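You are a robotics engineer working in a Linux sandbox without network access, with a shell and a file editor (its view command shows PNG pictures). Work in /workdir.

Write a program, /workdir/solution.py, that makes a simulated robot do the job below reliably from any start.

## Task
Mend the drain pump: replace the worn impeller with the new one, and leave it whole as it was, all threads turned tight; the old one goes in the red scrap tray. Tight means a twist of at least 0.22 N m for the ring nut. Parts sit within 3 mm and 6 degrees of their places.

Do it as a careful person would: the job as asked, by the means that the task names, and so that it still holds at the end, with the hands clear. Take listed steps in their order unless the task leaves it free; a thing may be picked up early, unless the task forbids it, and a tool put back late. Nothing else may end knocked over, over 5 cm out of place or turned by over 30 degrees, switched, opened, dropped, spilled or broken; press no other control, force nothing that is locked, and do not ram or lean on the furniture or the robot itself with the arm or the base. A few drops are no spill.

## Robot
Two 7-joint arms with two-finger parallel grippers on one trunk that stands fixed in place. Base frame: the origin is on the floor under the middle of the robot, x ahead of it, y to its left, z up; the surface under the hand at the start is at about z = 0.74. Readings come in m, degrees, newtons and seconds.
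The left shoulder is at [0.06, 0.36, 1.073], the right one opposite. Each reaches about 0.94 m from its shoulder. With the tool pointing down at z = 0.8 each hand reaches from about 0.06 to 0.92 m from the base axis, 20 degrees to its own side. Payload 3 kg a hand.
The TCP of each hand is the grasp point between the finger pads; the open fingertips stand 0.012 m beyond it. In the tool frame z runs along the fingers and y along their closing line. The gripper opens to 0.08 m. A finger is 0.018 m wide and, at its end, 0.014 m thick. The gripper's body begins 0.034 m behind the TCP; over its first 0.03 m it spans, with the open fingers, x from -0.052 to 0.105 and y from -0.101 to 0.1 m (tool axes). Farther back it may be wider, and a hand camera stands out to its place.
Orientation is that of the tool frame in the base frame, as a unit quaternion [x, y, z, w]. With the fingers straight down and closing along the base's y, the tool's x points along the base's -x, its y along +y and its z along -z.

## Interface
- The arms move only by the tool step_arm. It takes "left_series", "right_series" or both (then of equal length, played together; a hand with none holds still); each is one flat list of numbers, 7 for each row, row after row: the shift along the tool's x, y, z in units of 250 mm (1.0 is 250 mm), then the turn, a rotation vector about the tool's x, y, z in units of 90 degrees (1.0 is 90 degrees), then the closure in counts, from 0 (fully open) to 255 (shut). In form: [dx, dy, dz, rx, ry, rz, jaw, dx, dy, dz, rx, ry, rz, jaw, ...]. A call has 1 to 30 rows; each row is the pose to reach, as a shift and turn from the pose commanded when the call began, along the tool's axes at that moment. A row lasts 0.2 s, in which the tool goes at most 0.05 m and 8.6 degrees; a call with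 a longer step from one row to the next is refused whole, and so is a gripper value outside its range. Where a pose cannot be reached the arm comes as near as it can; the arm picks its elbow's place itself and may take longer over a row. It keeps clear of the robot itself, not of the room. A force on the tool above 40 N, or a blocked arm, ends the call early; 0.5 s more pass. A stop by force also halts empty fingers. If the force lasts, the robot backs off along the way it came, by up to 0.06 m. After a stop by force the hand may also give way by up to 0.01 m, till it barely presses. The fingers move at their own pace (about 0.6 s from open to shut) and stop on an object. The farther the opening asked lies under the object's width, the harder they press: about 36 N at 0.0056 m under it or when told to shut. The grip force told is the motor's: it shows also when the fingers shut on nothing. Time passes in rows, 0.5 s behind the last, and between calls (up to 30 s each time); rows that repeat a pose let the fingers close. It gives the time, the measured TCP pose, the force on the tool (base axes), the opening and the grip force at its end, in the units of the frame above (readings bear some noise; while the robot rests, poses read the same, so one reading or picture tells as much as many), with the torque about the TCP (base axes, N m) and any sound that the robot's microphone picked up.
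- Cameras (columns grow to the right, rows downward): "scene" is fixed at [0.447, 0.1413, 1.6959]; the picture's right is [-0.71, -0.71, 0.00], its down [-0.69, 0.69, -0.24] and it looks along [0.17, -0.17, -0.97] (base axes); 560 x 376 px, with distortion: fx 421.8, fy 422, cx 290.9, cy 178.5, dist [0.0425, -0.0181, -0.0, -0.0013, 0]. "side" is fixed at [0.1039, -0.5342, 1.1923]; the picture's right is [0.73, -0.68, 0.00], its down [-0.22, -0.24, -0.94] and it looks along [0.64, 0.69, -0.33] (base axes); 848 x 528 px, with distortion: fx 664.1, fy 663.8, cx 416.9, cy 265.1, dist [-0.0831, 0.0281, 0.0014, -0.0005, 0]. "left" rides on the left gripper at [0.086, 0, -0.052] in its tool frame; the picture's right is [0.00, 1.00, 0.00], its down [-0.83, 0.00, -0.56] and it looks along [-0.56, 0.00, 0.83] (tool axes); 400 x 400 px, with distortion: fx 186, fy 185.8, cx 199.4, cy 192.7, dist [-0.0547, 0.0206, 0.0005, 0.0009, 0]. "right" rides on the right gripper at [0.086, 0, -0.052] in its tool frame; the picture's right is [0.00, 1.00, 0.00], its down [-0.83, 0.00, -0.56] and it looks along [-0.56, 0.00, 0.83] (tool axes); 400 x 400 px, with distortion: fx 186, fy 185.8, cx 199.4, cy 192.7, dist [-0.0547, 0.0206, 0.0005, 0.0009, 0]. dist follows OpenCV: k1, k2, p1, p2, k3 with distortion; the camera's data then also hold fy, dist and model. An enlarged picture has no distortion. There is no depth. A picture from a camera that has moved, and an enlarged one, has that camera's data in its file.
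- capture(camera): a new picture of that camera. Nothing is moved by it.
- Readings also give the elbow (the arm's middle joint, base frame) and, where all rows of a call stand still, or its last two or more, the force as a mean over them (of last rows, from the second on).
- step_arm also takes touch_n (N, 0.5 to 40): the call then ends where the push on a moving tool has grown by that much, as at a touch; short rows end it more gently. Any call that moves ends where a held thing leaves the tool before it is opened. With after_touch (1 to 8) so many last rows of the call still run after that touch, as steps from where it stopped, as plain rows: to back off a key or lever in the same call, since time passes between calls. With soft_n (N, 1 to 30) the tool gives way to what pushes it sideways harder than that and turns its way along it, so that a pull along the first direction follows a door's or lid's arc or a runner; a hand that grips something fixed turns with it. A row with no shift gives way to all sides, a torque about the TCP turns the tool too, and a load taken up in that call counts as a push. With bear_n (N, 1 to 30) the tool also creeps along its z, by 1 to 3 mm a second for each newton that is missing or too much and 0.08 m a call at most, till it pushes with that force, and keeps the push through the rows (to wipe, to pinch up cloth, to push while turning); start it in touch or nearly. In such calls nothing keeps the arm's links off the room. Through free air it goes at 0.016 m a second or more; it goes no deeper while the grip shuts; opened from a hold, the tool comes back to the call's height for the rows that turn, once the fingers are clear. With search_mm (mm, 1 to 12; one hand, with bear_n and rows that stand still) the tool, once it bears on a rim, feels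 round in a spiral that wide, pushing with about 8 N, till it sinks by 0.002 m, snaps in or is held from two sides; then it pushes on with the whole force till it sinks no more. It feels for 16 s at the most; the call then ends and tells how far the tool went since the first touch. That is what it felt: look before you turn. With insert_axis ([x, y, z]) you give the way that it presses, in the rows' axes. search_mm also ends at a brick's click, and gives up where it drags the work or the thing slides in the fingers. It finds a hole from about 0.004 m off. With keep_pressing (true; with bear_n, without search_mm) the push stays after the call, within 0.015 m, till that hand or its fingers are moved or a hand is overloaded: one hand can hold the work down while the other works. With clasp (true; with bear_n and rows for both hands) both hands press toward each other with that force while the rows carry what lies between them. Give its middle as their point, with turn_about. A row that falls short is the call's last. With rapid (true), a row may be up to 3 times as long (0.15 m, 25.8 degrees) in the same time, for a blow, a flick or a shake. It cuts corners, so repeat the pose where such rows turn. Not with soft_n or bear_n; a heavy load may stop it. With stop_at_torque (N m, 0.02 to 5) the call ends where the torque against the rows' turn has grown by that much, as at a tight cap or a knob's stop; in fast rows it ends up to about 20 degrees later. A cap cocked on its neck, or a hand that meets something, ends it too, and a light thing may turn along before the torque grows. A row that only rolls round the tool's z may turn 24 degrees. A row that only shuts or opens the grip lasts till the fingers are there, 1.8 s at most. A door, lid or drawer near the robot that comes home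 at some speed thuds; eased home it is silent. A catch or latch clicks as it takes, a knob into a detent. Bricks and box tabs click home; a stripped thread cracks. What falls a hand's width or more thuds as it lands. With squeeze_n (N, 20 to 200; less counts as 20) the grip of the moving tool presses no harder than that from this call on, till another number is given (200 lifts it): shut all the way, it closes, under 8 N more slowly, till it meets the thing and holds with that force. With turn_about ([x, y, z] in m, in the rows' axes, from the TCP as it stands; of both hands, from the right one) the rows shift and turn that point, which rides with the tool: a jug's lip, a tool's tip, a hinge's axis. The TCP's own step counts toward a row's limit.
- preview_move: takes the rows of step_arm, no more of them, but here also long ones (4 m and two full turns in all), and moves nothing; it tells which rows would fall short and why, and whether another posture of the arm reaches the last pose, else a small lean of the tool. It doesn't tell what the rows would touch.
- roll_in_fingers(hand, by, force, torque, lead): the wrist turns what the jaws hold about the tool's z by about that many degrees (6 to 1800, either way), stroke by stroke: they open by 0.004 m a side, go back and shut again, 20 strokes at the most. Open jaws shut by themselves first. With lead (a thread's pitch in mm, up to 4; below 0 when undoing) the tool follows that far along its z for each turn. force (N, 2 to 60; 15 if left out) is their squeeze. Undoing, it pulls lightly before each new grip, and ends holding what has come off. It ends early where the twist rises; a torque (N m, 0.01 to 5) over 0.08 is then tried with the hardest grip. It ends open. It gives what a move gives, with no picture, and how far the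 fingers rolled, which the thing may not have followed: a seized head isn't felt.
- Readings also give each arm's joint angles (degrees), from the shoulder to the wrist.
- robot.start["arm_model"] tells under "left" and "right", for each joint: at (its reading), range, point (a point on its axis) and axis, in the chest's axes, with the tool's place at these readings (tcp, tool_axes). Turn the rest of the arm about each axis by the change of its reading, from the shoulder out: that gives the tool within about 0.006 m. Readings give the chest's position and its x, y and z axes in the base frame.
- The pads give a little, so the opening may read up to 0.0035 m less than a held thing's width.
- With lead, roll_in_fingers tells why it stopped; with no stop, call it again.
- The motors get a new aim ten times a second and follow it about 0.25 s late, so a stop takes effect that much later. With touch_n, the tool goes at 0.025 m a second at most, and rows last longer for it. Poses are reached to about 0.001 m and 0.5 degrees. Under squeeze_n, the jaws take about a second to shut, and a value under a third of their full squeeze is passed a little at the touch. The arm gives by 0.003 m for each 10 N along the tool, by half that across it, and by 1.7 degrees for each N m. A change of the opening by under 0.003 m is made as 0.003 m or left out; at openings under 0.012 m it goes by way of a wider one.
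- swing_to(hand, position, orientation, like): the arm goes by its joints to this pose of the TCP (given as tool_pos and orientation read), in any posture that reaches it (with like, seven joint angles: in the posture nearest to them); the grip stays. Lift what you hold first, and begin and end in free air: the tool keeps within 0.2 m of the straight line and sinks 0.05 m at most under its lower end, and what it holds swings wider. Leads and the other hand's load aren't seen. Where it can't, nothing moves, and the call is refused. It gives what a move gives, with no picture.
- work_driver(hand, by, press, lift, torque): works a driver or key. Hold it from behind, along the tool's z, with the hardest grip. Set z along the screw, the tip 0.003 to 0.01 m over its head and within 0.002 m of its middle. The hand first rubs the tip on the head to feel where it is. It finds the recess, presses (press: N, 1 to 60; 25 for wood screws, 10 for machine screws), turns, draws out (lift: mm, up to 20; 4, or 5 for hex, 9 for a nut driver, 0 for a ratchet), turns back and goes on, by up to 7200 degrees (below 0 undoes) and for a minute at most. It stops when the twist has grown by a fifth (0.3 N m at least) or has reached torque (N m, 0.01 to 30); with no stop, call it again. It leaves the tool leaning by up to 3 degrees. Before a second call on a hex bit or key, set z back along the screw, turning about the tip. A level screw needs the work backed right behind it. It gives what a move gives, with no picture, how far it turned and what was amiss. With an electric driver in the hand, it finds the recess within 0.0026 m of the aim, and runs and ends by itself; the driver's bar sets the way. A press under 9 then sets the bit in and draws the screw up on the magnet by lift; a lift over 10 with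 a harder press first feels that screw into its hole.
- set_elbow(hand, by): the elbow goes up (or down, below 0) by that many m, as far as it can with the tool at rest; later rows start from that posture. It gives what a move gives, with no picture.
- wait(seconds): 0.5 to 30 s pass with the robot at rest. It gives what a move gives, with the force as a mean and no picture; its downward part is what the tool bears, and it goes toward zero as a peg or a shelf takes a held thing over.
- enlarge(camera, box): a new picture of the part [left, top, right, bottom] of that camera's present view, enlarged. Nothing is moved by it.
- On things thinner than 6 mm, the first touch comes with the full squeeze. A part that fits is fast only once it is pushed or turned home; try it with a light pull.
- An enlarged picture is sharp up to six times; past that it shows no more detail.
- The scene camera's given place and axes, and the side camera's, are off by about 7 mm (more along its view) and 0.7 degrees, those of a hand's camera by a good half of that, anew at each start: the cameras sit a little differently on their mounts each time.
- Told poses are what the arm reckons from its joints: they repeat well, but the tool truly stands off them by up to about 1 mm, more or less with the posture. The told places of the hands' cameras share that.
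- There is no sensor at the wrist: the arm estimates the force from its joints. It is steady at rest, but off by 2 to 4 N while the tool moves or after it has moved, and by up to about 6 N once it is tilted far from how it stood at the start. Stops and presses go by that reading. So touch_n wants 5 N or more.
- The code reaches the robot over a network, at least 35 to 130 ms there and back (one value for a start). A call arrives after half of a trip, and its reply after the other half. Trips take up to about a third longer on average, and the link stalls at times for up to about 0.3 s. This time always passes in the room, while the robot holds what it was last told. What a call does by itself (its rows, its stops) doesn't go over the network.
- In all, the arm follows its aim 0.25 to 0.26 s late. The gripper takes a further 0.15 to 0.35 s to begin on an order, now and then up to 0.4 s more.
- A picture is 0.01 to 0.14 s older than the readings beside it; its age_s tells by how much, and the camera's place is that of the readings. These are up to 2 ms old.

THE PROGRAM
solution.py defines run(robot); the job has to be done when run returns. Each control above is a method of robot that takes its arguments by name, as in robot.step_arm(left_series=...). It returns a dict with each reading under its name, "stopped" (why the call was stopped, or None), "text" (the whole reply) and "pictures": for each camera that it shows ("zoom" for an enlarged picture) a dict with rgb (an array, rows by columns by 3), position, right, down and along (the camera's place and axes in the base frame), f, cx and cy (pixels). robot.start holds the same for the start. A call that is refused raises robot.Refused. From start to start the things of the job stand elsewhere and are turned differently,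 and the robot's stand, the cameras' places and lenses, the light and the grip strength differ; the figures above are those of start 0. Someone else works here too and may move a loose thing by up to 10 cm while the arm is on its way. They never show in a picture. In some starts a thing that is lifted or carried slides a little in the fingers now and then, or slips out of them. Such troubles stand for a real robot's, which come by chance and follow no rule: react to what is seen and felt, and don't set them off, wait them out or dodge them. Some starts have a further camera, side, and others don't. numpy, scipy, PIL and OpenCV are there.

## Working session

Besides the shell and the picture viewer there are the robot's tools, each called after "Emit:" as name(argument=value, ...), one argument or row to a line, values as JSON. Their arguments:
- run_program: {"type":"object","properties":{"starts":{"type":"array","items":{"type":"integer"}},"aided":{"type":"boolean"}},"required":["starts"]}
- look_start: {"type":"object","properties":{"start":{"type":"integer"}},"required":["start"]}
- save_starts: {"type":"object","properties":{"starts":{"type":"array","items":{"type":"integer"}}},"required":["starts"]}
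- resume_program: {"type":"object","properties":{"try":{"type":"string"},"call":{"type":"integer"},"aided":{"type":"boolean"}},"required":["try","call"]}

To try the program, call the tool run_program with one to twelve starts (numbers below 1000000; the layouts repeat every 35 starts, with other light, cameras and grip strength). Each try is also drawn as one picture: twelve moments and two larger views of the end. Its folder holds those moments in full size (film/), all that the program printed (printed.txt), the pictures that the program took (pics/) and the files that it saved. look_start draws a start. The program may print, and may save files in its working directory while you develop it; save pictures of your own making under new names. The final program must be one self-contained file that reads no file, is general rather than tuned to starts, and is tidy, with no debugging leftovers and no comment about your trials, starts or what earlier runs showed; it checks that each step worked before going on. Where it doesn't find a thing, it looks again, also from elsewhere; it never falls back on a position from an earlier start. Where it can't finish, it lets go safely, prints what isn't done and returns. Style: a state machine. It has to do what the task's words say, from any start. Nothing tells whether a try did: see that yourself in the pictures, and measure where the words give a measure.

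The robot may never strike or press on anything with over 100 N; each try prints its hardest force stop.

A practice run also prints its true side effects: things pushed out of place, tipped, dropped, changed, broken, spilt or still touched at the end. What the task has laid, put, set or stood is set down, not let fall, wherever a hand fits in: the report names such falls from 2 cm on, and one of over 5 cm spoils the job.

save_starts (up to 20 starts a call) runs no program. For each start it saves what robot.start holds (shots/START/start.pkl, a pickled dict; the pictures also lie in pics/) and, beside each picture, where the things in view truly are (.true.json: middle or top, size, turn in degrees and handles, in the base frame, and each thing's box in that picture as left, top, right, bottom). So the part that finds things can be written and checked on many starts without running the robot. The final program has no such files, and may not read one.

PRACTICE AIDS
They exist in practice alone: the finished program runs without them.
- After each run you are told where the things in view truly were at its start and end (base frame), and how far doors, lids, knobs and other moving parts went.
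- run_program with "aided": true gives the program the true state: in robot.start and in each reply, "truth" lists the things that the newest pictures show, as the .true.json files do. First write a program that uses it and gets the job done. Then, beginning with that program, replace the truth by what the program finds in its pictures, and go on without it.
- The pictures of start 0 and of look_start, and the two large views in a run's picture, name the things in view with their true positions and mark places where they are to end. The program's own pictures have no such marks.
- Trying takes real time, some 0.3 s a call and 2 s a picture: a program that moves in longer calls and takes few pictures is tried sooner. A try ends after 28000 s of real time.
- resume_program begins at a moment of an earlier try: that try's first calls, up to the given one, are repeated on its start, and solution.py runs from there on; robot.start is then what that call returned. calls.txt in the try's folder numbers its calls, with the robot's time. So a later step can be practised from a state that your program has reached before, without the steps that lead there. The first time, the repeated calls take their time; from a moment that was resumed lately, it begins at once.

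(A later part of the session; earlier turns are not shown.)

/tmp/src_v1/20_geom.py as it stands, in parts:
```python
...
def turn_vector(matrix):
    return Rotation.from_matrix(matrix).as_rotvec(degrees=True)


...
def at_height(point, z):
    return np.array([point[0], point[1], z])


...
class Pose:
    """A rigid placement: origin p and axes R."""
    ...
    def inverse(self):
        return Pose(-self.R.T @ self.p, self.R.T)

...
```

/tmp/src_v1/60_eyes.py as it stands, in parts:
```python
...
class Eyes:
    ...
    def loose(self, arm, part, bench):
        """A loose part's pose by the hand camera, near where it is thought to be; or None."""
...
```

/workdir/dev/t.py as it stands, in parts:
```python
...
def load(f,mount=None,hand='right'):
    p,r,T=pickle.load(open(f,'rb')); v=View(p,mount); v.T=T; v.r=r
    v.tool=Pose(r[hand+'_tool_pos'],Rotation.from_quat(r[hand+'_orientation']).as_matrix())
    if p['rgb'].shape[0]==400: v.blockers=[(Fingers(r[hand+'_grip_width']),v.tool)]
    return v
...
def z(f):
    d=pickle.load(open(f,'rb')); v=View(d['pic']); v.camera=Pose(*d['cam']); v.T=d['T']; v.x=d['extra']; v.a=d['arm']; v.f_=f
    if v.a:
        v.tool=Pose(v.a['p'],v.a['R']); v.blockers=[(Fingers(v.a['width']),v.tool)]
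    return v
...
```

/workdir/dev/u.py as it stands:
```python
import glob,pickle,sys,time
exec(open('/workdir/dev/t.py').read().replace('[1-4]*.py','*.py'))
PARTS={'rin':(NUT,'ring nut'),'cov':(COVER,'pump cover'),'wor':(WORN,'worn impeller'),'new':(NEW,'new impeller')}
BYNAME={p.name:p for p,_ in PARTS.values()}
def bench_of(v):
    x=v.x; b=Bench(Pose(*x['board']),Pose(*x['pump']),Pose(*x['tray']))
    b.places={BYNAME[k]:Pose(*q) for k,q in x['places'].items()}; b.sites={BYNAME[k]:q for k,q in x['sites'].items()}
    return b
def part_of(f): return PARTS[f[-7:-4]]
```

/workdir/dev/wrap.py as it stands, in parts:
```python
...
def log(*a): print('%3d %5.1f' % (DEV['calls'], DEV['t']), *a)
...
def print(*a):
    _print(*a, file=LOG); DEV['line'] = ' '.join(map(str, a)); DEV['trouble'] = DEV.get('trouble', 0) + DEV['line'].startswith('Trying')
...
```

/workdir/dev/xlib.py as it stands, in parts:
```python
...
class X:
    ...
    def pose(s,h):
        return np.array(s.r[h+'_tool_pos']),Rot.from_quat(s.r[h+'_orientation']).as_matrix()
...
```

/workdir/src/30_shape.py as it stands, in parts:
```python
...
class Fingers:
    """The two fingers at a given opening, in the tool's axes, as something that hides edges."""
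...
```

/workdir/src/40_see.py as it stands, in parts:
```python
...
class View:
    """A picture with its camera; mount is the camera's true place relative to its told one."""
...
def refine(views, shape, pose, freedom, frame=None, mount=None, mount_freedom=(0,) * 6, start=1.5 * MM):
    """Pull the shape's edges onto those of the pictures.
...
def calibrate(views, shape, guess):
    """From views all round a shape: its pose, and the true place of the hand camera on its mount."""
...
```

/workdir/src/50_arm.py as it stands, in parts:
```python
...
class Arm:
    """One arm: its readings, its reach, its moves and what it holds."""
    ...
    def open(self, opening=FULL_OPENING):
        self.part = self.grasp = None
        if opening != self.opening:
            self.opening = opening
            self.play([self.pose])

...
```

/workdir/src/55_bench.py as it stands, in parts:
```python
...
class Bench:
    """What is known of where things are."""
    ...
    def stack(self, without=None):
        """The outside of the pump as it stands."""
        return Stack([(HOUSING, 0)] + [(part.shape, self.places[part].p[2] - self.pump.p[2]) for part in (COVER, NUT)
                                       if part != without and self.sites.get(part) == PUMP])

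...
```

Emit:
run_program(
  starts=[8,10,11,12],
  aided=true,
)

```text
start 8: the program ran to its end; ended at 674 s after 406 calls; force stops 0; side effects: none; picture: runs/017_start8/film.png
truly, at the start (base frame, m): new impeller middle [0.755, -0.184, 0.77], turned -116.0 degrees; pump cover middle [0.705, -0.05, 0.834], turned -90.0 degrees; ring nut middle [0.705, -0.05, 0.819], turned -90.0 degrees; worn impeller middle [0.705, -0.05, 0.816], turned -90.0 degrees; pump scrap top [0.725, 0.165, 0.758], turned -90.0 degrees; red scrap tray middle [0.725, 0.165, 0.769], turned -90.0 degrees; drain pump body middle [0.705, -0.043, 0.787], turned -90.0 degrees; drain pump board middle [0.705, -0.05, 0.751], turned -90.0 degrees
truly, at the end (base frame, m): new impeller middle [0.705, -0.05, 0.816], turned -93.0 degrees; pump cover middle [0.704, -0.051, 0.834], turned -107.0 degrees; ring nut middle [0.705, -0.05, 0.819], turned 175.0 degrees; worn impeller middle [0.709, 0.167, 0.774], turned 136.0 degrees; pump scrap top [0.725, 0.165, 0.758], turned -90.0 degrees
truly, parts that move: orange gun tape guide turns from 0 (shut) to 38 (open) degrees: -0.2 at the start, -0.2 to -0.2 on the way, -0.2 at the end; orange gun brake knob turns from 0 (shut) to 180 (open) degrees: 0 at the start, 0 to 0 on the way, 0 at the end; orange gun hub turns from 0 (shut) to 360 (open) degrees: -0 at the start, -0 to -0 on the way, -0 at the end; orange gun roller turns from 0 (shut) to 360 (open) degrees: -0 at the start, -0 to -0 on the way, -0 at the end; clear tape end turns from 0 (shut) to 140 (open) degrees: 0 at the start, 0 to 0 on the way, 0 at the end; eighth clear tape length turns from 0 (shut) to 140 (open) degrees: 0 at the start,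 0 to 0 on the way, 0 at the end
4 troubles; The pump has its new impeller and is closed tight; the worn

start 10: the program ran to its end; ended at 688 s after 402 calls; force stops 0; side effects: none; picture: runs/017_start10/film.png
truly, at the start (base frame, m): new impeller middle [0.753, -0.289, 0.77], turned -17.0 degrees; pump cover middle [0.755, -0.15, 0.834], turned -90.0 degrees; ring nut middle [0.755, -0.15, 0.819], turned -90.0 degrees; worn impeller middle [0.755, -0.15, 0.816], turned -90.0 degrees; pump scrap top [0.775, 0.065, 0.758], turned -90.0 degrees; red scrap tray middle [0.775, 0.065, 0.769], turned -90.0 degrees; drain pump body middle [0.755, -0.143, 0.787], turned -90.0 degrees; drain pump board middle [0.755, -0.15, 0.751], turned -90.0 degrees
truly, at the end (base frame, m): new impeller middle [0.755, -0.15, 0.816], turned -1.0 degrees; pump cover middle [0.755, -0.15, 0.834], turned -132.0 degrees; ring nut middle [0.755, -0.15, 0.819], turned -179.0 degrees; worn impeller middle [0.777, 0.066, 0.774], turned -74.0 degrees; pump scrap top [0.775, 0.065, 0.758], turned -90.0 degrees
truly, parts that move: orange gun brake knob turns from 0 (shut) to 180 (open) degrees: 0 at the start, 0 to 0 on the way, 0 at the end; orange gun hub turns from 0 (shut) to 360 (open) degrees: -0 at the start, -0 to -0 on the way, -0 at the end; orange gun tape guide turns from 0 (shut) to 38 (open) degrees: -0.2 at the start, -0.2 to -0.2 on the way, -0.2 at the end
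4 troubles; The pump has its new impeller and is closed tight; the worn

start 11: the program ran to its end; ended at 895 s after 466 calls; force stops 0; side effects: none; picture: runs/017_start11/film.png
truly, at the start (base frame, m): new impeller middle [0.799, -0.175, 0.77], turned -61.0 degrees; pump cover middle [0.755, -0.05, 0.834], turned -90.0 degrees; ring nut middle [0.755, -0.05, 0.819], turned -90.0 degrees; worn impeller middle [0.755, -0.05, 0.816], turned -90.0 degrees; pump scrap top [0.775, 0.165, 0.758], turned -90.0 degrees; red scrap tray middle [0.775, 0.165, 0.769], turned -90.0 degrees; drain pump body middle [0.755, -0.043, 0.787], turned -90.0 degrees; drain pump board middle [0.755, -0.05, 0.751], turned -90.0 degrees
truly, at the end (base frame, m): new impeller middle [0.755, -0.051, 0.816], turned -92.0 degrees; pump cover middle [0.755, -0.051, 0.834], turned -164.0 degrees; ring nut middle [0.755, -0.05, 0.819], turned 144.0 degrees; worn impeller middle [0.778, 0.165, 0.774], turned -44.0 degrees; pump scrap top [0.775, 0.165, 0.758], turned -90.0 degrees
truly, parts that move: orange gun tape guide turns from 0 (shut) to 38 (open) degrees: -0.2 at the start, -0.2 to -0.2 on the way, -0.2 at the end; orange gun roller turns from 0 (shut) to 360 (open) degrees: -0 at the start, -0 to -0 on the way, -0 at the end; orange gun brake knob turns from 0 (shut) to 180 (open) degrees: 0 at the start, 0 to 0 on the way, 0 at the end; orange gun hub turns from 0 (shut) to 360 (open) degrees: -0 at the start, -0 to -0 on the way, -0 at the end; first clear tape length turns from 0 (shut) to 140 (open) degrees: -0 at the start, -0 to -0 on the way, -0 at the end; second clear tape length turns from 0 (shut) to 140 (open) degrees: 0 at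 the start, 0 to 0 on the way, 0 at the end
5 troubles; The pump has its new impeller and is closed tight; the worn

start 12: the program ran to its end; ended at 643 s after 364 calls; force stops 0; side effects: none; picture: runs/017_start12/film.png
truly, at the start (base frame, m): new impeller middle [0.778, -0.21, 0.77], turned -114.0 degrees; pump cover middle [0.705, -0.1, 0.834], turned -90.0 degrees; ring nut middle [0.705, -0.1, 0.819], turned -90.0 degrees; worn impeller middle [0.705, -0.1, 0.816], turned -90.0 degrees; pump scrap top [0.725, 0.115, 0.758], turned -90.0 degrees; red scrap tray middle [0.725, 0.115, 0.769], turned -90.0 degrees; drain pump body middle [0.705, -0.093, 0.787], turned -90.0 degrees; drain pump board middle [0.705, -0.1, 0.751], turned -90.0 degrees
truly, at the end (base frame, m): new impeller middle [0.705, -0.1, 0.816], turned -91.0 degrees; pump cover middle [0.705, -0.1, 0.834], turned -108.0 degrees; ring nut middle [0.705, -0.1, 0.819], turned 177.0 degrees; worn impeller middle [0.747, 0.144, 0.77], turned 42.0 degrees; pump scrap top [0.725, 0.115, 0.758], turned -90.0 degrees
truly, parts that move: orange gun tape guide turns from 0 (shut) to 38 (open) degrees: -0.2 at the start, -0.2 to -0.2 on the way, -0.2 at the end; orange gun roller turns from 0 (shut) to 360 (open) degrees: -0 at the start, -0 to -0 on the way, -0 at the end; orange gun brake knob turns from 0 (shut) to 180 (open) degrees: 0 at the start, 0 to 0 on the way, 0 at the end; orange gun hub turns from 0 (shut) to 360 (open) degrees: -0 at the start, -0 to -0 on the way, -0 at the end
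5 troubles; The pump has its new impeller and is closed tight; the worn
```

```bash
cd /workdir; cat > dev/l.sh <<'E'
#!/bin/bash
# compact log: drops, troubles, finds
for d in "$@"; do echo "# $d"; sed -n '/== find_new/,$p' $d/log.txt | grep -E "DROP|Trying|Clearing|find [0-9]|loose.*None|Not done|Error|nut does|twist felt" | grep -v "has left the fingers" | sed -e "s/'centre': //; s/'tilt'://; s/\.0\([],]\)/\1/g; s/  */ /g; s/yaw [^ ]* //" | cut -c1-150; done
E
dev/l.sh runs/017*
```

```text
# runs/017_start10
105 201.0 DROP at [666.3 -50.9 807.9]
117 218.1 find 11 cover at [664.6 -54.1 764.8] err [ 1.2 -0.2 -0.1] tilt 0.0/0 0.41 0.55 
133 247.3 DROP at [773.2 64.7 841.5]
159 286.3 find 15 worn impeller at [787.1 68.4 764.8] err [0.5 0.4 0.2] tilt 0.0/0 0.59 0.58 
202 347.8 DROP at [ 757.3 -147.9 868.2]
214 364.5 find 24 new impeller at [ 755.3 -149.6 818.8] err [ 0.6 0.3 -0.2] tilt 0.9/0 0.43 0.51 
267 469.7 loose 33 ring nut at [ 667.4 -251.1 761.4] None None 
276 481.8 find 36 ring nut at [ 679.6 -311.6 764.8] err [ 0.7 -0.7 -0.5] tilt 0.0/0 0.55 0.50 
293 504.6 DROP at [ 756.9 -150. 873.5]
305 521.3 find 42 ring nut at [ 756.5 -150.5 818.8] err [ 1.3 -0.1 -0.1] tilt 1.0/0 0.57 0.60 
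379 666.5 twist felt 0.53 at twist 5 -179.0
388 679.0 twist felt 0.51 at twist 70 -179.0
# runs/017_start11
131 335.0 DROP at [665.2 51.6 795.5]
143 353.5 find 19 ring nut at [670.6 53.2 766. ] err [ 0.7 -1.2 -0.4] tilt 0.0/0 0.58 0.65 
175 413.5 DROP at [749.8 98. 881.6]
187 432.5 find 26 worn impeller at [755.6 43.2 766. ] err [ 1.1 -0.5 0.2] tilt 0.0/0 0.57 0.53 
240 513.6 DROP at [ 715.6 -169.2 808.1]
252 529.9 find 33 new impeller at [ 713.1 -166.8 766. ] err [ 0.6 -0.5 0.3] tilt 0.0/0 0.53 0.62 
288 578.3 DROP at [754.6 -52.3 897.1]
300 594.6 find 41 cover at [600.6 -61.8 766. ] err [ 0.3 -1.2 -0.6] tilt 108.8/110 0.47 0.51 
355 706.3 DROP at [688. 25. 883.1]
367 723.5 find 52 ring nut at [670.6 50.7 766. ] err [ 0.1 -0.6 -0.4] tilt 0.0/0 0.58 0.69 
441 874.0 twist felt 0.59 at twist 5 144.0
450 886.1 twist felt 0.65 at twist 68 144.0
# runs/017_start12
 84 172.7 DROP at [ 616.1 -203.8 794.4]
 96 188.8 find 8 ring nut at [ 613.3 -198.7 765.3] err [-0.4 -1.9 -1.2] tilt 0.0/0 0.62 0.58 
111 209.5 DROP at [615.1 -2.6 806.5]
123 226.8 find 13 cover at [615.8 -3.7 765.3] err [-0.2 -2.3 -1. ] tilt 0.0/0 0.48 0.66 
136 255.0 DROP at [723.9 112. 883. ]
162 293.0 find 17 worn impeller at [755.8 151.3 765.3] err [-0. -0.1 1.8] tilt 112.4/113 0.53 0.67 
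176 319.3 DROP at [ 705.2 -103.2 888.8]
188 335.8 find 21 new impeller at [ 704.9 -102.7 819.3] err [ 0.1 -3.2 1.7] tilt 26.0/36 0.29 0.41 
230 420.5 DROP at [ 705.4 -101.8 878.3]
242 436.7 find 31 cover at [ 705. -102.7 819.3] err [ 0.2 -2.1 -0.9] tilt 0.4/0 0.55 0.67 
340 621.5 twist felt 0.59 at twist 3 177.0
349 633.8 twist felt 0.47 at twist 68 177.0
# runs/017_start8
127 244.0 DROP at [717.7 103.2 880.6]
139 262.6 find 14 worn impeller at [718. 68.6 765.2] err [-0.9 0.2 -0.4] tilt 0.0/0 0.61 0.56 
173 314.1 DROP at [ 753.9 -184.5 807.8]
185 330.9 find 21 new impeller at [ 753. -186.4 765.2] err [-1.2 0.5 -0.6] tilt 0.0/0 0.58 0.61 
233 398.7 find 29 cover at [613. 48.6 765.2] err [-0.6 0.4 -0.6] tilt 0.0/0 0.40 0.66 
274 457.1 DROP at [705.1 -51.4 873. ]
286 474.6 find 39 ring nut at [703.6 -50.5 819.2] err [-1.4 -0.3 -0. ] tilt 0.2/0 0.57 0.73 
327 541.2 twist felt -0.10 at twist 21 -45.0
336 556.3 twist felt 0.07 at twist -9 -138.0
355 593.4 twist felt 0.07 at twist 27 -7.0
385 653.5 twist felt 0.66 at twist 49 176.0
394 664.5 twist felt 0.61 at twist 69 175.0
```

```bash
cd /workdir && sed -n '/== find_new/,/DROP/p' runs/017_start11/log.txt | cut -c1-170 | head -30; grep -h heard runs/01[5-7]*/log.txt | sed 's/.*heard/heard/' | sort | uniq -c; sed -n '/find 21/,/== fit_new/p' runs/017_start12/log.txt | cut -c1-170
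```

```text
 56 164.8 == find_new -> undo_nut
 59 169.7 pump 13 [755.8 -50.7 820. ] ring nut rise -0.5 err [ 0.8 -0.7  0.2] yaw -1/-90 tilt 0.3/0 m 0.61 0.58 0.57 0.57
 62 176.6 feel left 0.7 F [1.0, -0.4, 2.0]
 65 180.0 grip right ring nut w 58.1 F 42 [755.8 -51.  827.6] twist -85 tilt 0
 85 232.4 pump 14 [755.6 -51.2 820. ] ring nut rise 4.2 err [ 0.6 -1.1 -0.2] yaw -1/-129 tilt 0.4/0 m 0.64 0.57 0.57 0.57
 88 239.2 feel left 0.8 F [-0.3, 0.4, 0.7]
111 294.2 pump 15 [755.8 -51.7 820. ] ring nut rise 7.2 err [ 0.8 -0.6 -0.1] yaw -2/-169 tilt 0.3/0 m 0.61 0.30 0.57 0.57
114 301.1 feel left 1.2 F [0.5, 0.4, 1.3]
125 324.4 lifted False m 0.56 0.24
129 329.2 held 16 ring nut change [ 1.8 -0.1  0.6] [ 0.1 -0.1  0.1] err [ 0.1 -0.2  0.3] yaw 165/168 tilt 0.5/0 m 0.61 0.64 0.63 0.63
131 335.0 DROP at [665.2  51.6 795.5]
188 335.8 find 21 new impeller at [ 704.9 -102.7  819.3] err [ 0.1 -3.2  1.7] yaw 3/-96 tilt 26.0/36 0.29 0.41 
192 370.4 loose 22 new impeller at [700.1 -96.2 825.7] err [ 0.1 -2.   0.5] yaw 5/-96 tilt 34.8/36 0.46 
195 376.7 feel left 1.4 F [1.6, -0.1, 0.8]
198 379.7 grip right new impeller w 12.5 F 28 [693.9 -86.2 841.8] twist 101 tilt 27
202 383.2 held 23 new impeller change [-0.2 -0.3  0.1] [ 0.5 -0.   0.2] err [ 0.7 -2.3  0.3] yaw -1/-91 tilt 0.6/2 m 0.52 0.52 0.54 0.50
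203 383.2 pump 24 [ 705.1 -102.6  819.3]  m 0.55
207 393.2 feel left 2.1 F [2.6, -4.0, 9.1]
208 394.7 home at 1.0
212 398.0 pump 25 [ 705.3 -102.8  819.3] new impeller rise 1.1 err [ 0.1 -3.   0.4] yaw -1/-90 tilt 0.4/0 m 0.64 0.53 0.53 0.53
212 398.0 == fit_new -> fit_cover
```

```bash
cd /workdir && sed -n '1,/== find_new/p' runs/017_start11/log.txt | cut -c1-190; grep -h calib runs/01[4-7]*/log.txt | cut -c1-100 | head -40 | awk '{printf "%s | ", $NF}'; grep calib runs/017_start12/log.txt;  grep -o "'centre': \[[^]]*\]" runs/017_start12/log.txt | head -1
```

```text
  5   6.0 tray [-14.2  -2.2] 0
  6   6.0 bench [733.8 -47.2 754. ] -1.5000000000000002 -1.5000000000000002
 21  24.3 calib right [755.5 -50.9 820. ] [ 2.  -0.6  1.4] [-0.1  0.  -0.3] 0.58
 21  24.3 == survey -> find_new
 24  33.6 tray [ 5.1 -6.8] 0
 24  33.6 seeds 1 [[793.0, -169.0], [638.0, 158.0], [641.0, 216.0], [883.0, 238.0], [886.0, 48.0]] true {'centre': [0.799, -0.175, 0.77], 'tilt': 0}
 30  43.1 find 3 new impeller at [ 793.1 -169.3  766. ] None None 
 36  68.6 find 5 new impeller at [755.5 -50.9 820. ] None None 
 42 105.5 find 7 new impeller at [638.1 158.2 766. ] None None 
 47 133.3 find 9 new impeller at [640.6 215.7 766. ] None None 
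 50 158.2 seeds 10 [[711.0, -169.0], [766.0, 31.0], [871.0, 178.0], [803.0, 78.0], [633.0, 143.0]] true {'centre': [0.714, -0.168, 0.77], 'tilt': 0}
 56 164.8 find 12 new impeller at [ 710.6 -169.3  766. ] err [ 0.8 -1.2  0.3] yaw 39/-51 tilt 0.0/0 0.58 0.62 
 56 164.8 == find_new -> undo_nut
0.57 | 0.54 | 0.66 | 0.52 | 0.59 | 0.67 | 0.56 | 0.60 | 0.53 | 0.57 | 0.60 | 0.51 | 0.57 | 0.57 | 0.53 | 0.56 | 0.58 | 0.64 | 0.62 | 0.63 | 0.42 | 0.49 | 0.52 | 0.58 | 0.56 | 0.58 | 0.58 | 0.60 |  20  24.7 calib right [ 704.5 -101.2  819.3] [-1.  -1.7 -6.6] [-0.5 -0.5  0.7] 0.58
156 281.7 calib left [704.5 -99.9 821.7] [-0.3  0.4  1.6] [ 0.2 -0.1  0. ] 0.58
'centre': [0.778, -0.21, 0.77]
```

```bash
cd /workdir && cat runs/017_start12/pics/0{11,14}_zoom.json | head -c 700; echo; ls runs/017_start12/pics | grep zoom.png | head -8 | tr '\n' ' '; cat > dev/c5.py <<'E'
exec(open('/workdir/dev/u.py').read())
import json,re
from PIL import Image
S0=pickle.load(open('/workdir/shots/0/start.pkl','rb'))
class R: start=S0
PLACE=Arm(R,'right').camera_place
def pic(f):
    d=json.load(open(f[:-3]+'json')); d=d.get('camera_data',d); d['rgb']=np.array(Image.open(f).convert('RGB')); return d
def calviews(run):
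    vs=[]
    for f in sorted(glob.glob(run+'/pics/*_zoom.png'))[1:6]:
        v=View(pic(f)); v.tool=v.told@PLACE.inverse(); v.blockers=[(Fingers(.08),v.tool)]; vs.append(v)
    return vs
def truth(run):
    v=z(sorted(glob.glob(run+'/z*_pump_rin.pkl'))[0]); return np.array(v.T['ring nut']['centre']),v
if __name__=='__main__':
  for run in sorted(glob.glob('runs/01[67]*')):
    vs=calviews(run); T,v6=truth(run); b=Bench(Pose(T),Pose(at_height(T,.82)),Pose(T))
    f=calibrate(vs,b.stack(),Pose(at_height(T,.82)+[.004,-.003,0]))
    print(run[5:],((f.pose.p-at_height(T,.82))*1e3).round(1),(f.mount.p*1e3).round(1),turn_vector(f.mount.R).round(2),round(f.match,2),end=' ')
    for v in vs: 
        g=refine([v],b.stack(),f.pose,(.002,.002,0,0,0,0)); print(((g.pose.p-f.pose.p)[:2]*1e3).round(1),end='')
    print()
E
python3 dev/c5.py
```

```text
006_zoom.png 009_zoom.png 013_zoom.png 016_zoom.png 020_zoom.png 023_zoom.png 030_zoom.png 034_zoom.png 016_start2 [ 0.1  0.1 -0.9] [-2.1  0.  -1.7] [-0.22  0.01  0.68] 0.6 [-0.1  0. ][-0.1 -0. ][0.1 0. ][0.  0.1][ 0.1 -0.2]
016_start4 [-0.6 -0.1  0.2] [-5.2  1.8  3. ] [-0.23 -0.17  0.3 ] 0.65 [-0.1  0. ][-0.1 -0.1][0.2 0.1][-0.1 -0. ][0.1 0. ]
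016_start5 [-0.8 -0.1  0.1] [ 7.3 -0.5  2.6] [ 0.04  0.17 -0.05] 0.63 [0. 0.][-0.  -0.1][ 0.1 -0. ][-0.1 -0.1][0.  0.1]
016_start7 [ 0.8 -1.   0.3] [-4.8 -0.2  0.7] [-0.1   0.01  0.43] 0.64 [-0.1  0.1][-0.  0.][0.1 0. ][-0. -0.][ 0.  -0.1]
017_start10 [-0.5 -0.4 -0.9] [ 3.4 -3.2 -7.1] [-0.41 -0.36  0.25] 0.49 [ 0.1 -0.1][-0.2 -0.5][0.  0.1][-0.2  0.2][0.2 0.1]
017_start11 [ 0.5 -0.9 -0. ] [ 2.  -0.6  1.3] [-0.06  0.03 -0.3 ] 0.58 [-0.1 -0. ][0. 0.][0.1 0.1][ 0.  -0.2][-0.1  0.1]
017_start12 [-0.5 -1.2 -0.7] [-1.  -1.7 -6.6] [-0.53 -0.52  0.65] 0.58 [ 0.  -0.1][-0.1 -0.1][-0.1 -0. ][0.  0.4][ 0.1 -0.2]
017_start8 [-0.9 -0.1 -0.8] [-0.3  3.  -0.5] [-0.39 -0.47  0.52] 0.6 [-0.  -0.1][-0.1 -0.1][0.  0.1][0.  0.1][ 0.1 -0.1]cat: runs/017_start12/pics/011_zoom.json: No such file or directory
cat: runs/017_start12/pics/014_zoom.json: No such file or directory
```

```bash
cd /workdir && cat mk.sh && wc -l src/*.py && cat src/70_job.py
```

```text
#!/bin/bash
cd /workdir; cat src/*.py > solution.py; [ "$1" = final ] || cat dev/wrap.py >> solution.py
[ "$1" = drop ] && sed -i "s/^DROP_P = 0.0/DROP_P = ${2:-0.6}/" solution.py
[ -f dev/$1.py ] && cat dev/$1.py >> solution.py
python3 -c "import ast;ast.parse(open('solution.py').read())"; wc -l solution.py
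   24 src/10_head.py
   81 src/20_geom.py
   89 src/30_shape.py
   45 src/35_parts.py
  244 src/40_see.py
  150 src/50_arm.py
  195 src/55_bench.py
  201 src/60_eyes.py
  432 src/70_job.py
 1461 total


# ---------------------------------------------------------------- the job

TIGHT = 0.3       # N m felt on the ring nut that count as tight, well over the 0.22 asked
NUT_SQUEEZE = 30  # N; the pads then slip on the nut before its thread can come to harm
SEATED = 3 * MM   # a part that is seen or felt higher than this over its place is not in it
TRIES = 6
# Round the pump, for the right hand: the hand's twist, its lean, and its height over the pump's rim.
CALIBRATION_VIEWS = ((-80, 0, 0.07), (0, -20, 0.07), (0, 0, 0.11), (90, 0, 0.07), (180, 25, 0.07))


class Job:
    """The state machine: each state is a method that does one step, checks it and names the next."""

    STEPS = {"survey": "find the pump and the tray",
             "find_new": "find the new impeller",
             "undo_nut": "take off the ring nut",
             "lift_cover": "take off the cover",
             "scrap_worn": "put the worn impeller in the tray",
             "fit_new": "fit the new impeller",
             "fit_cover": "put the cover back",
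             "fit_nut": "put the ring nut back",
             "tighten": "turn the ring nut tight",
             "inspect": "check the finished work"}

    def __init__(self, robot):
        self.robot, self.eyes = robot, Eyes(robot)
        self.arms = [Arm(robot, "right"), Arm(robot, "left")]
        self.arm = self.main = self.arms[0]
        self.bench = self.planner = self.in_work = None

    def run(self):
        state, tries = "survey", Counter()
        while state != "done" and tries[state] < TRIES:
            tries[state] += 1
            try:
                state = getattr(self, state)()
            except (Trouble, self.robot.Refused) as trouble:
                print(f"Trying to {self.STEPS[state]}: {trouble}.")
                self.recover()
        if state == "done":
            print("The pump has its new impeller and is closed tight; the worn one is in the tray.")
        else:
            names = list(self.STEPS)
            print("Not done:", "; ".join(self.STEPS[name] for name in names[names.index(state):]) + ".")

    # States

    def survey(self):
        self.park()
        self.bench = self.eyes.bench()
        self.main = min(self.arms, key=lambda arm: round(flat_distance(arm.shoulder, self.bench.pump.p) / 0.04))
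        self.planner = Planner(self.bench, self.arms, self.main)
        self.arm = self.main
        offset = self.calibrate().p - self.bench.pump.p
        self.bench.shift(offset)
        self.eyes.align_overhead(offset)
        return "find_new"

    def find_new(self):
        self.find(NEW)
        return "undo_nut"

    def undo_nut(self):
        if self.site(NUT) == PUMP:
            self.unscrew()
            self.lift()
            self.put(BOARD)
        self.bring(NUT, BOARD)
        return "lift_cover"

    def lift_cover(self):
        self.bring(COVER, BOARD)
        return "scrap_worn"

    def scrap_worn(self):
        fallen = WORN not in self.bench.sites
        if self.site(WORN) != TRAY or fallen and self.planner.plan(WORN, BOARD):
            self.carry(WORN, TRAY)
        return "fit_new"

    def fit_new(self):
        self.carry(NEW, PUMP)
        return "fit_cover"

    def fit_cover(self):
        self.carry(COVER, PUMP)
        return "fit_nut"

    def fit_nut(self):
        self.carry(NUT, PUMP)
        return "tighten"

    def tighten(self):
        """The nut is tight when it resists in two grips running, and is seen to have come down."""
        for _ in range(5):
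            self.nut_rise()
            if self.screw(-680) and self.screw(-1):
                if self.nut_rise() < SEATED:
                    return "inspect"
                break
        print("The ring nut does not come down tight; opening the pump again.")
        return "undo_nut"

    def inspect(self):
        self.park()
        seeds = self.eyes.seeds(self.eyes.whole(), WORN, self.bench)
        if not (seeds and self.bench.in_tray(seeds[0])):
            self.bench.forget(WORN)
            self.bring(WORN, TRAY)
            self.park()
        return "done"

    def recover(self):
        """Get the hands free and clear, and distrust the place of the part in work."""
        for step in (self.set_aside, self.let_go, self.park):
            try:
                step()
            except (Trouble, self.robot.Refused) as trouble:
                print(f"Clearing the hands: {trouble}.")
        if self.in_work:
            self.bench.forget(self.in_work)
            self.in_work = None

    def carrying(self):
        return self.arm.holds() and self.arm.part not in self.bench.places

    def set_aside(self):
        if self.carrying():
            self.lift()
            self.put(BOARD)

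    def let_go(self):
        arm = self.arm
        if self.carrying():
            arm.feel_to(Pose(at_height(arm.pose.p, TABLE_Z), arm.pose.R), 8, 0.004)
        arm.open(np.clip(arm.width + 0.024, arm.opening, FULL_OPENING))
        arm.rise(HOVER)

    # Moving about

    def park(self):
        for arm in self.arms:
            if arm.pose.gap(arm.home)[0] > 0.02:
                arm.go_home()

    def use(self, arm):
        if arm is not self.arm:
            self.park()
            self.arm = arm
        if not arm.mount:
            self.calibrate()

    def travel(self, goal):
        """Go up, across and down to a pose, no higher than it takes to pass over everything."""
        arm, outline = self.arm, self.arm.outline()
        for level in np.arange(min(arm.pose.p[2], goal.p[2]), 1.05, 0.008):
            start, end = (pose.raised(max(level - pose.p[2], 0)) for pose in (arm.pose, goal))
            if all(self.bench.clearance(pose.to_world(outline), arm.part) > 0.016 for pose in arm.path(start, end, 0.015)):
                break
        arm.move(*[pose for pose in (start, end) if min(pose.gap(arm.pose)[0], pose.gap(goal)[0]) > MM], goal)

    def viewpoint(self, point, twist, lean):
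        """A pose of the hand at a point, or as much short of it as the arm needs."""
        azimuth = self.arm.azimuth(point)
        tool = Pose(point, tool_axes(azimuth + twist * np.sign(self.arm.mid_twist), lean))
        while self.arm.stretch(tool) > 0.7:
            tool = tool.shifted(-0.005 * heading(azimuth))
        return tool

    def calibrate(self):
        """Look at the pump from all round, to learn where the hand camera truly sits; gives the pump's pose."""
        arm, pump, views = self.arm, self.bench.pump, []
        arm.mount = None
        for twist, lean, height in CALIBRATION_VIEWS:
            self.travel(self.viewpoint(pump.raised(height).p, twist, lean))
            views.append(self.eyes.zoom(pump.to_world(Stack.middle), Stack.size + 0.02, arm))
        fit = calibrate(views, self.bench.stack(), pump)
        if fit.match < 0.4:
            raise Trouble(f"the {arm.side} hand's views of the pump do not agree")
        arm.mount = fit.mount
        self.eyes.learn_wood(views, arm)
        return fit.pose

    # Finding

    def site(self, part):
        if part not in self.bench.sites:
            self.find(part)
        return self.bench.sites[part]

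    def find(self, part):
        """Look at one likely point after another from two sides, until both views show the part."""
        bench = self.bench
        seats = [bench.pump.raised(part.seat + rise) for rise in (0, 0.004, 0.008, 0.012)]
        for point in self.likely_points(part):
            height = bench.top_near(point, 0.06, part) + (0.08 if bench.on_board(point) else 0.15)
            views = []
            for twist in (0, 80):
                self.look_from(at_height(point, height), twist, 0)
                views.append(self.eyes.closeup(self.arm, part, bench, point))
            pose = self.eyes.locate(self.arm, views, part, bench, point, seats if point is bench.pump.p else [])
            if pose:
                bench.record(part, pose)
                return
        raise Trouble(f"the {part.name} is not to be found")

    def likely_points(self, part):
        """Points where a part may be: as seen from overhead, on the pump, and as seen from above each end of the board."""
        bench, eyes = self.bench, self.eyes
        self.park()
        view = eyes.whole()
        bench.tray = eyes.tray(view, bench.board.raised(TRAY_RIM).p, 0.45)
        seeds = eyes.seeds(view, part, bench)[:3]
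        seeds.insert(0 if not seeds or flat_distance(seeds[0], bench.pump.p) < 0.06 else 1, bench.pump.p)
        yield from seeds
        for side in (-1, 1):
            self.look_from(bench.board.to_world((-0.06, 0.12 * side, 0.25)), 0, 15)
            yield from eyes.seeds(eyes.whole(self.arm), part, bench, self.arm)[:2]

    def look_from(self, point, twist, lean):
        """Bring the open hand to a point, or near it; the other hand if the main one is too far."""
        self.use(min(self.arms, key=lambda arm: (max(flat_distance(arm.shoulder, point), 0.84), arm is not self.main)))
        self.arm.open()
        self.travel(self.viewpoint(point, twist, lean))

    def look_at(self, part):
        """Update a part's place from the hand camera, and tell whether it is still there."""
        arm, bench, known = self.arm, self.bench, self.bench.places[part]
        if bench.sites[part] == PUMP:
            fit = self.eyes.pump(arm, bench, part)
            bench.places[part] = fit.pose if fit.match > SEEN else Pose(bench.pump.raised(part.seat).p, fit.pose.R)
            return True
        point, hints = known.to_world(part.shape.middle), [known] if bench.sites[part] == ASKEW else []
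        pose = self.eyes.locate(arm, [self.eyes.closeup(arm, part, bench, point)], part, bench, point, hints)
        bench.forget(part)
        if pose:
            bench.record(part, pose)
        return pose is not None

    def look_at_tray(self):
        self.travel(self.viewpoint(self.bench.tray.raised(0.1).p, 0, -18))
        self.bench.tray = self.eyes.tray(self.eyes.whole(self.arm), self.bench.tray.p, 0.18)

    # Taking and setting down

    def bring(self, part, site):
        if self.site(part) != site:
            self.carry(part, site)

    def carry(self, part, site):
        """Take a part and set it down at a site, by way of the board where one grip cannot do it."""
        for _ in range(5):
            self.take(part, site)
            self.lift()
            self.put(site)
            if self.bench.sites[part] == site:
                return
        raise Trouble(f"no grip brings the {part.name} {site}")

    def take(self, part, site):
        """Grip a part, as it is seen from just above it, in a way that suits the site."""
        self.in_work, looked = part, False
        for _ in range(8):
            self.site(part)
            pick = self.planner.plan(part, site) or self.planner.plan(part, BOARD)
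            if not pick:
                raise Trouble(f"no hand can take the {part.name} where it lies")
            hover = pick.tool.raised(HOVER)
            if looked and pick.arm is self.arm and flat_distance(self.arm.pose.p, hover.p) < 0.012:
                break
            self.use(pick.arm)
            self.arm.open(part.opening)
            self.travel(hover)
            looked = self.look_at(part)
        else:
            raise Trouble(f"the {part.name} is not where it was just seen")
        self.travel(hover)
        self.descend(pick.tool, part)
        self.arm.grip(part, pick.pose)

    def descend(self, tool, part):
        if self.arm.feel_to(tool, 10, 0.005) > 3 * MM:
            raise Trouble(f"the hand met something on its way to the {part.name}")
        self.arm.move(tool)

    def lift(self):
        """Raise the held part straight up, until it is clear of what it sat in or on."""
        arm, part = self.arm, self.arm.part
        self.bench.forget(part)
        pose = arm.pose @ arm.grasp
        top = self.bench.top_near(pose.to_world(part.shape.middle), part.shape.radius, part)
        arm.rise(max(top + 0.01 - pose.to_world(part.shape.hull)[:, 2].min(), 0.02))

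    def put(self, site):
        """Bring the held part over its site, or else over the board; look, set it down and check how it sits."""
        arm, bench, part = self.arm, self.bench, self.arm.part
        near = (arm.pose @ arm.grasp).p
        if site == TRAY and self.planner.put(arm, part, arm.grasp, TRAY, near):
            self.look_at_tray()
        for _ in range(4):
            move = self.planner.put(arm, part, arm.grasp, site, near)
            if not move:
                site, move = BOARD, self.planner.put(arm, part, arm.grasp, BOARD, near)
            if not move:
                raise Trouble(f"as it is held, the {part.name} cannot be set down")
            self.travel(move.tool.raised({BOARD: 0.025, TRAY: 0.045, PUMP: 0.055}[site]))
            arm.grasp = self.eyes.held(arm)
            if site == PUMP:
                self.eyes.pump(arm, bench)
                move = move._replace(pose=Pose(at_height(bench.pump.p, move.pose.p[2]), move.pose.R))
            near, tool = move.pose.p, move.pose @ arm.grasp.inverse()
            if np.less(tool.gap(move.tool), (4 * MM, 5)).all():
                break
        else:
            raise Trouble(f"the {part.name} does not keep still in the fingers")
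        arm.move(tool.raised(0.025 if site == BOARD else 0.045))
        if site == PUMP:
            self.press_home(tool)
        elif arm.feel_to(tool.raised(-1.5 * MM), 6, 2 * MM) > 6 * MM:
            bench.blocked.append(near)
            raise Trouble(f"the {part.name} met something on its way down")
        bench.record(part, arm.pose @ arm.grasp, site)
        arm.open(part.opening)
        arm.move(arm.pose.raised(HOVER))
        if site == PUMP:
            self.check_seat(part)
        elif not self.look_at(part):
            raise Trouble(f"the {part.name} is not where it was set down")
        self.in_work = None

    def press_home(self, tool):
        """Lower the held part into its seat; where it catches, feel round for the way in."""
        arm = self.arm
        down = [float(value) for value in -tool.R[2]]
        if arm.feel_to(tool.raised(-1 * MM), 6, 1.5 * MM) > SEATED:
            arm.play([arm.pose] * 3, may_stop=True, bear_n=10, search_mm=3, insert_axis=down)
        if arm.pose.p[2] - tool.p[2] > SEATED and arm.part.shape is IMPELLER:
            rocking = [arm.pose.turned([0, 0, 12 * np.sin(phase)], arm.pose.p) for phase in np.linspace(0, 2 * np.pi, 25)]
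            arm.play(rocking, may_stop=True, bear_n=8)
        if arm.pose.p[2] - tool.p[2] > SEATED:
            raise Trouble(f"the {arm.part.name} stops {(arm.pose.p[2] - tool.p[2]) / MM:.0f} mm over its seat")
        arm.play([arm.pose] * 5, may_stop=True, bear_n=8)

    def check_seat(self, part):
        fit = self.eyes.pump(self.arm, self.bench, part)
        rise = fit.pose.p[2] - self.bench.pump.p[2] - part.seat - THREAD * (part == NUT)
        if fit.match < 0.25 or rise > SEATED or fit.pose.tilt > 3:
            raise Trouble(f"the {part.name} is not seen to sit in its place")
        self.bench.places[part] = fit.pose

    # The ring nut's thread

    def stroke_plan(self):
        """The least lean, and with it the longest stroke, with which the hand reaches round the nut."""
        arm, point = self.main, self.bench.pump.raised(NUT.seat + NUT.hold + NUT.depth).p
        for lean, span in ((0, 170), (-2, 90), (-3, 90), (-4, 90), (-6, 90)):
            if arm.reaches(Pose(point, tool_axes(arm.azimuth(point) + span / 2, lean))):
                return lean, span
        raise Trouble("the ring nut is out of reach")

    def nut_grip(self, twist):
        point = at_height(self.bench.pump.p, self.bench.places[NUT].p[2] + NUT.hold + NUT.depth)
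        return Pose(point, tool_axes(self.main.azimuth(point) + twist, self.stroke_plan()[0]))

    def nut_rise(self):
        """How far the ring nut is seen to stand over its tight place."""
        self.use(self.main)
        self.arm.open()
        self.travel(self.nut_grip(0).raised(HOVER))
        fit = self.eyes.pump(self.arm, self.bench, NUT)
        if fit.match < SEEN:
            raise Trouble("the ring nut is not seen on the pump")
        self.bench.places[NUT] = fit.pose
        return fit.pose.p[2] - self.bench.pump.p[2] - NUT.seat

    def turn_nut(self, degrees, step=8.0, **options):
        """Turn the gripped nut about its axis, following its thread; tells whether the twist stopped that."""
        arm, bench = self.arm, self.bench
        start = arm.pose
        angles = np.linspace(0, degrees, int(abs(degrees) / step) + 2)[1:]
        poses = [start.turned([0, 0, angle], start.p).raised(PITCH * angle / 360) for angle in angles]
        stopped = arm.play(poses, may_stop=bool(options), **options)
        turned = arm.twist(arm.pose) - arm.twist(start)
        rise = np.clip(bench.places[NUT].p[2] - bench.pump.p[2] - NUT.seat + PITCH * turned / 360, 0, THREAD)
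        bench.places[NUT] = bench.pump.raised(NUT.seat + rise)
        return stopped

    def screw(self, degrees):
        """Turn the nut by about so much, stroke by stroke; above 0 undoes and ends gripping.  True once it is tight."""
        arm, span = self.arm, self.stroke_plan()[1] * np.sign(degrees)
        for _ in range(int(np.ceil(degrees / span))):
            arm.open()
            tool = self.nut_grip(-span / 2)
            if arm.pose.p[2] > tool.p[2] + 0.01:
                arm.move(tool.raised(HOVER))
                self.descend(tool, NUT)
            else:
                arm.move(tool)
            arm.grip(NUT, self.bench.places[NUT], 200 if degrees > 0 else NUT_SQUEEZE)
            if degrees > 0:
                self.turn_nut(span)
            elif self.turn_nut(span, stop_at_torque=TIGHT) and self.twist_felt() > TIGHT:
                return True
        return False

    def twist_felt(self):
        """Turn the gripped nut a little tighter, let go, and give the twist that it took."""
        arm, torques = self.arm, []
        for _ in range(4):
            self.turn_nut(-4, step=1.5)
            torques.append(arm.torque[2])
        arm.open()
        return np.median(torques[1:]) - arm.torque[2]

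    def unscrew(self):
        """Undo the ring nut until it lifts off without the pump, and end holding it."""
        for _ in range(6):
            needed = 360 * (THREAD - self.nut_rise()) / PITCH + 220
            self.screw(np.clip(needed, 220, 680))
            if needed < 680:
                self.arm.rise(6 * MM)
                if not self.eyes.pump_lifted(self.arm, self.bench, 6 * MM):
                    self.in_work = NUT
                    return
                self.arm.rise(-6 * MM)
        raise Trouble("the ring nut does not come undone")


def run(robot):
    Job(robot).run()
```

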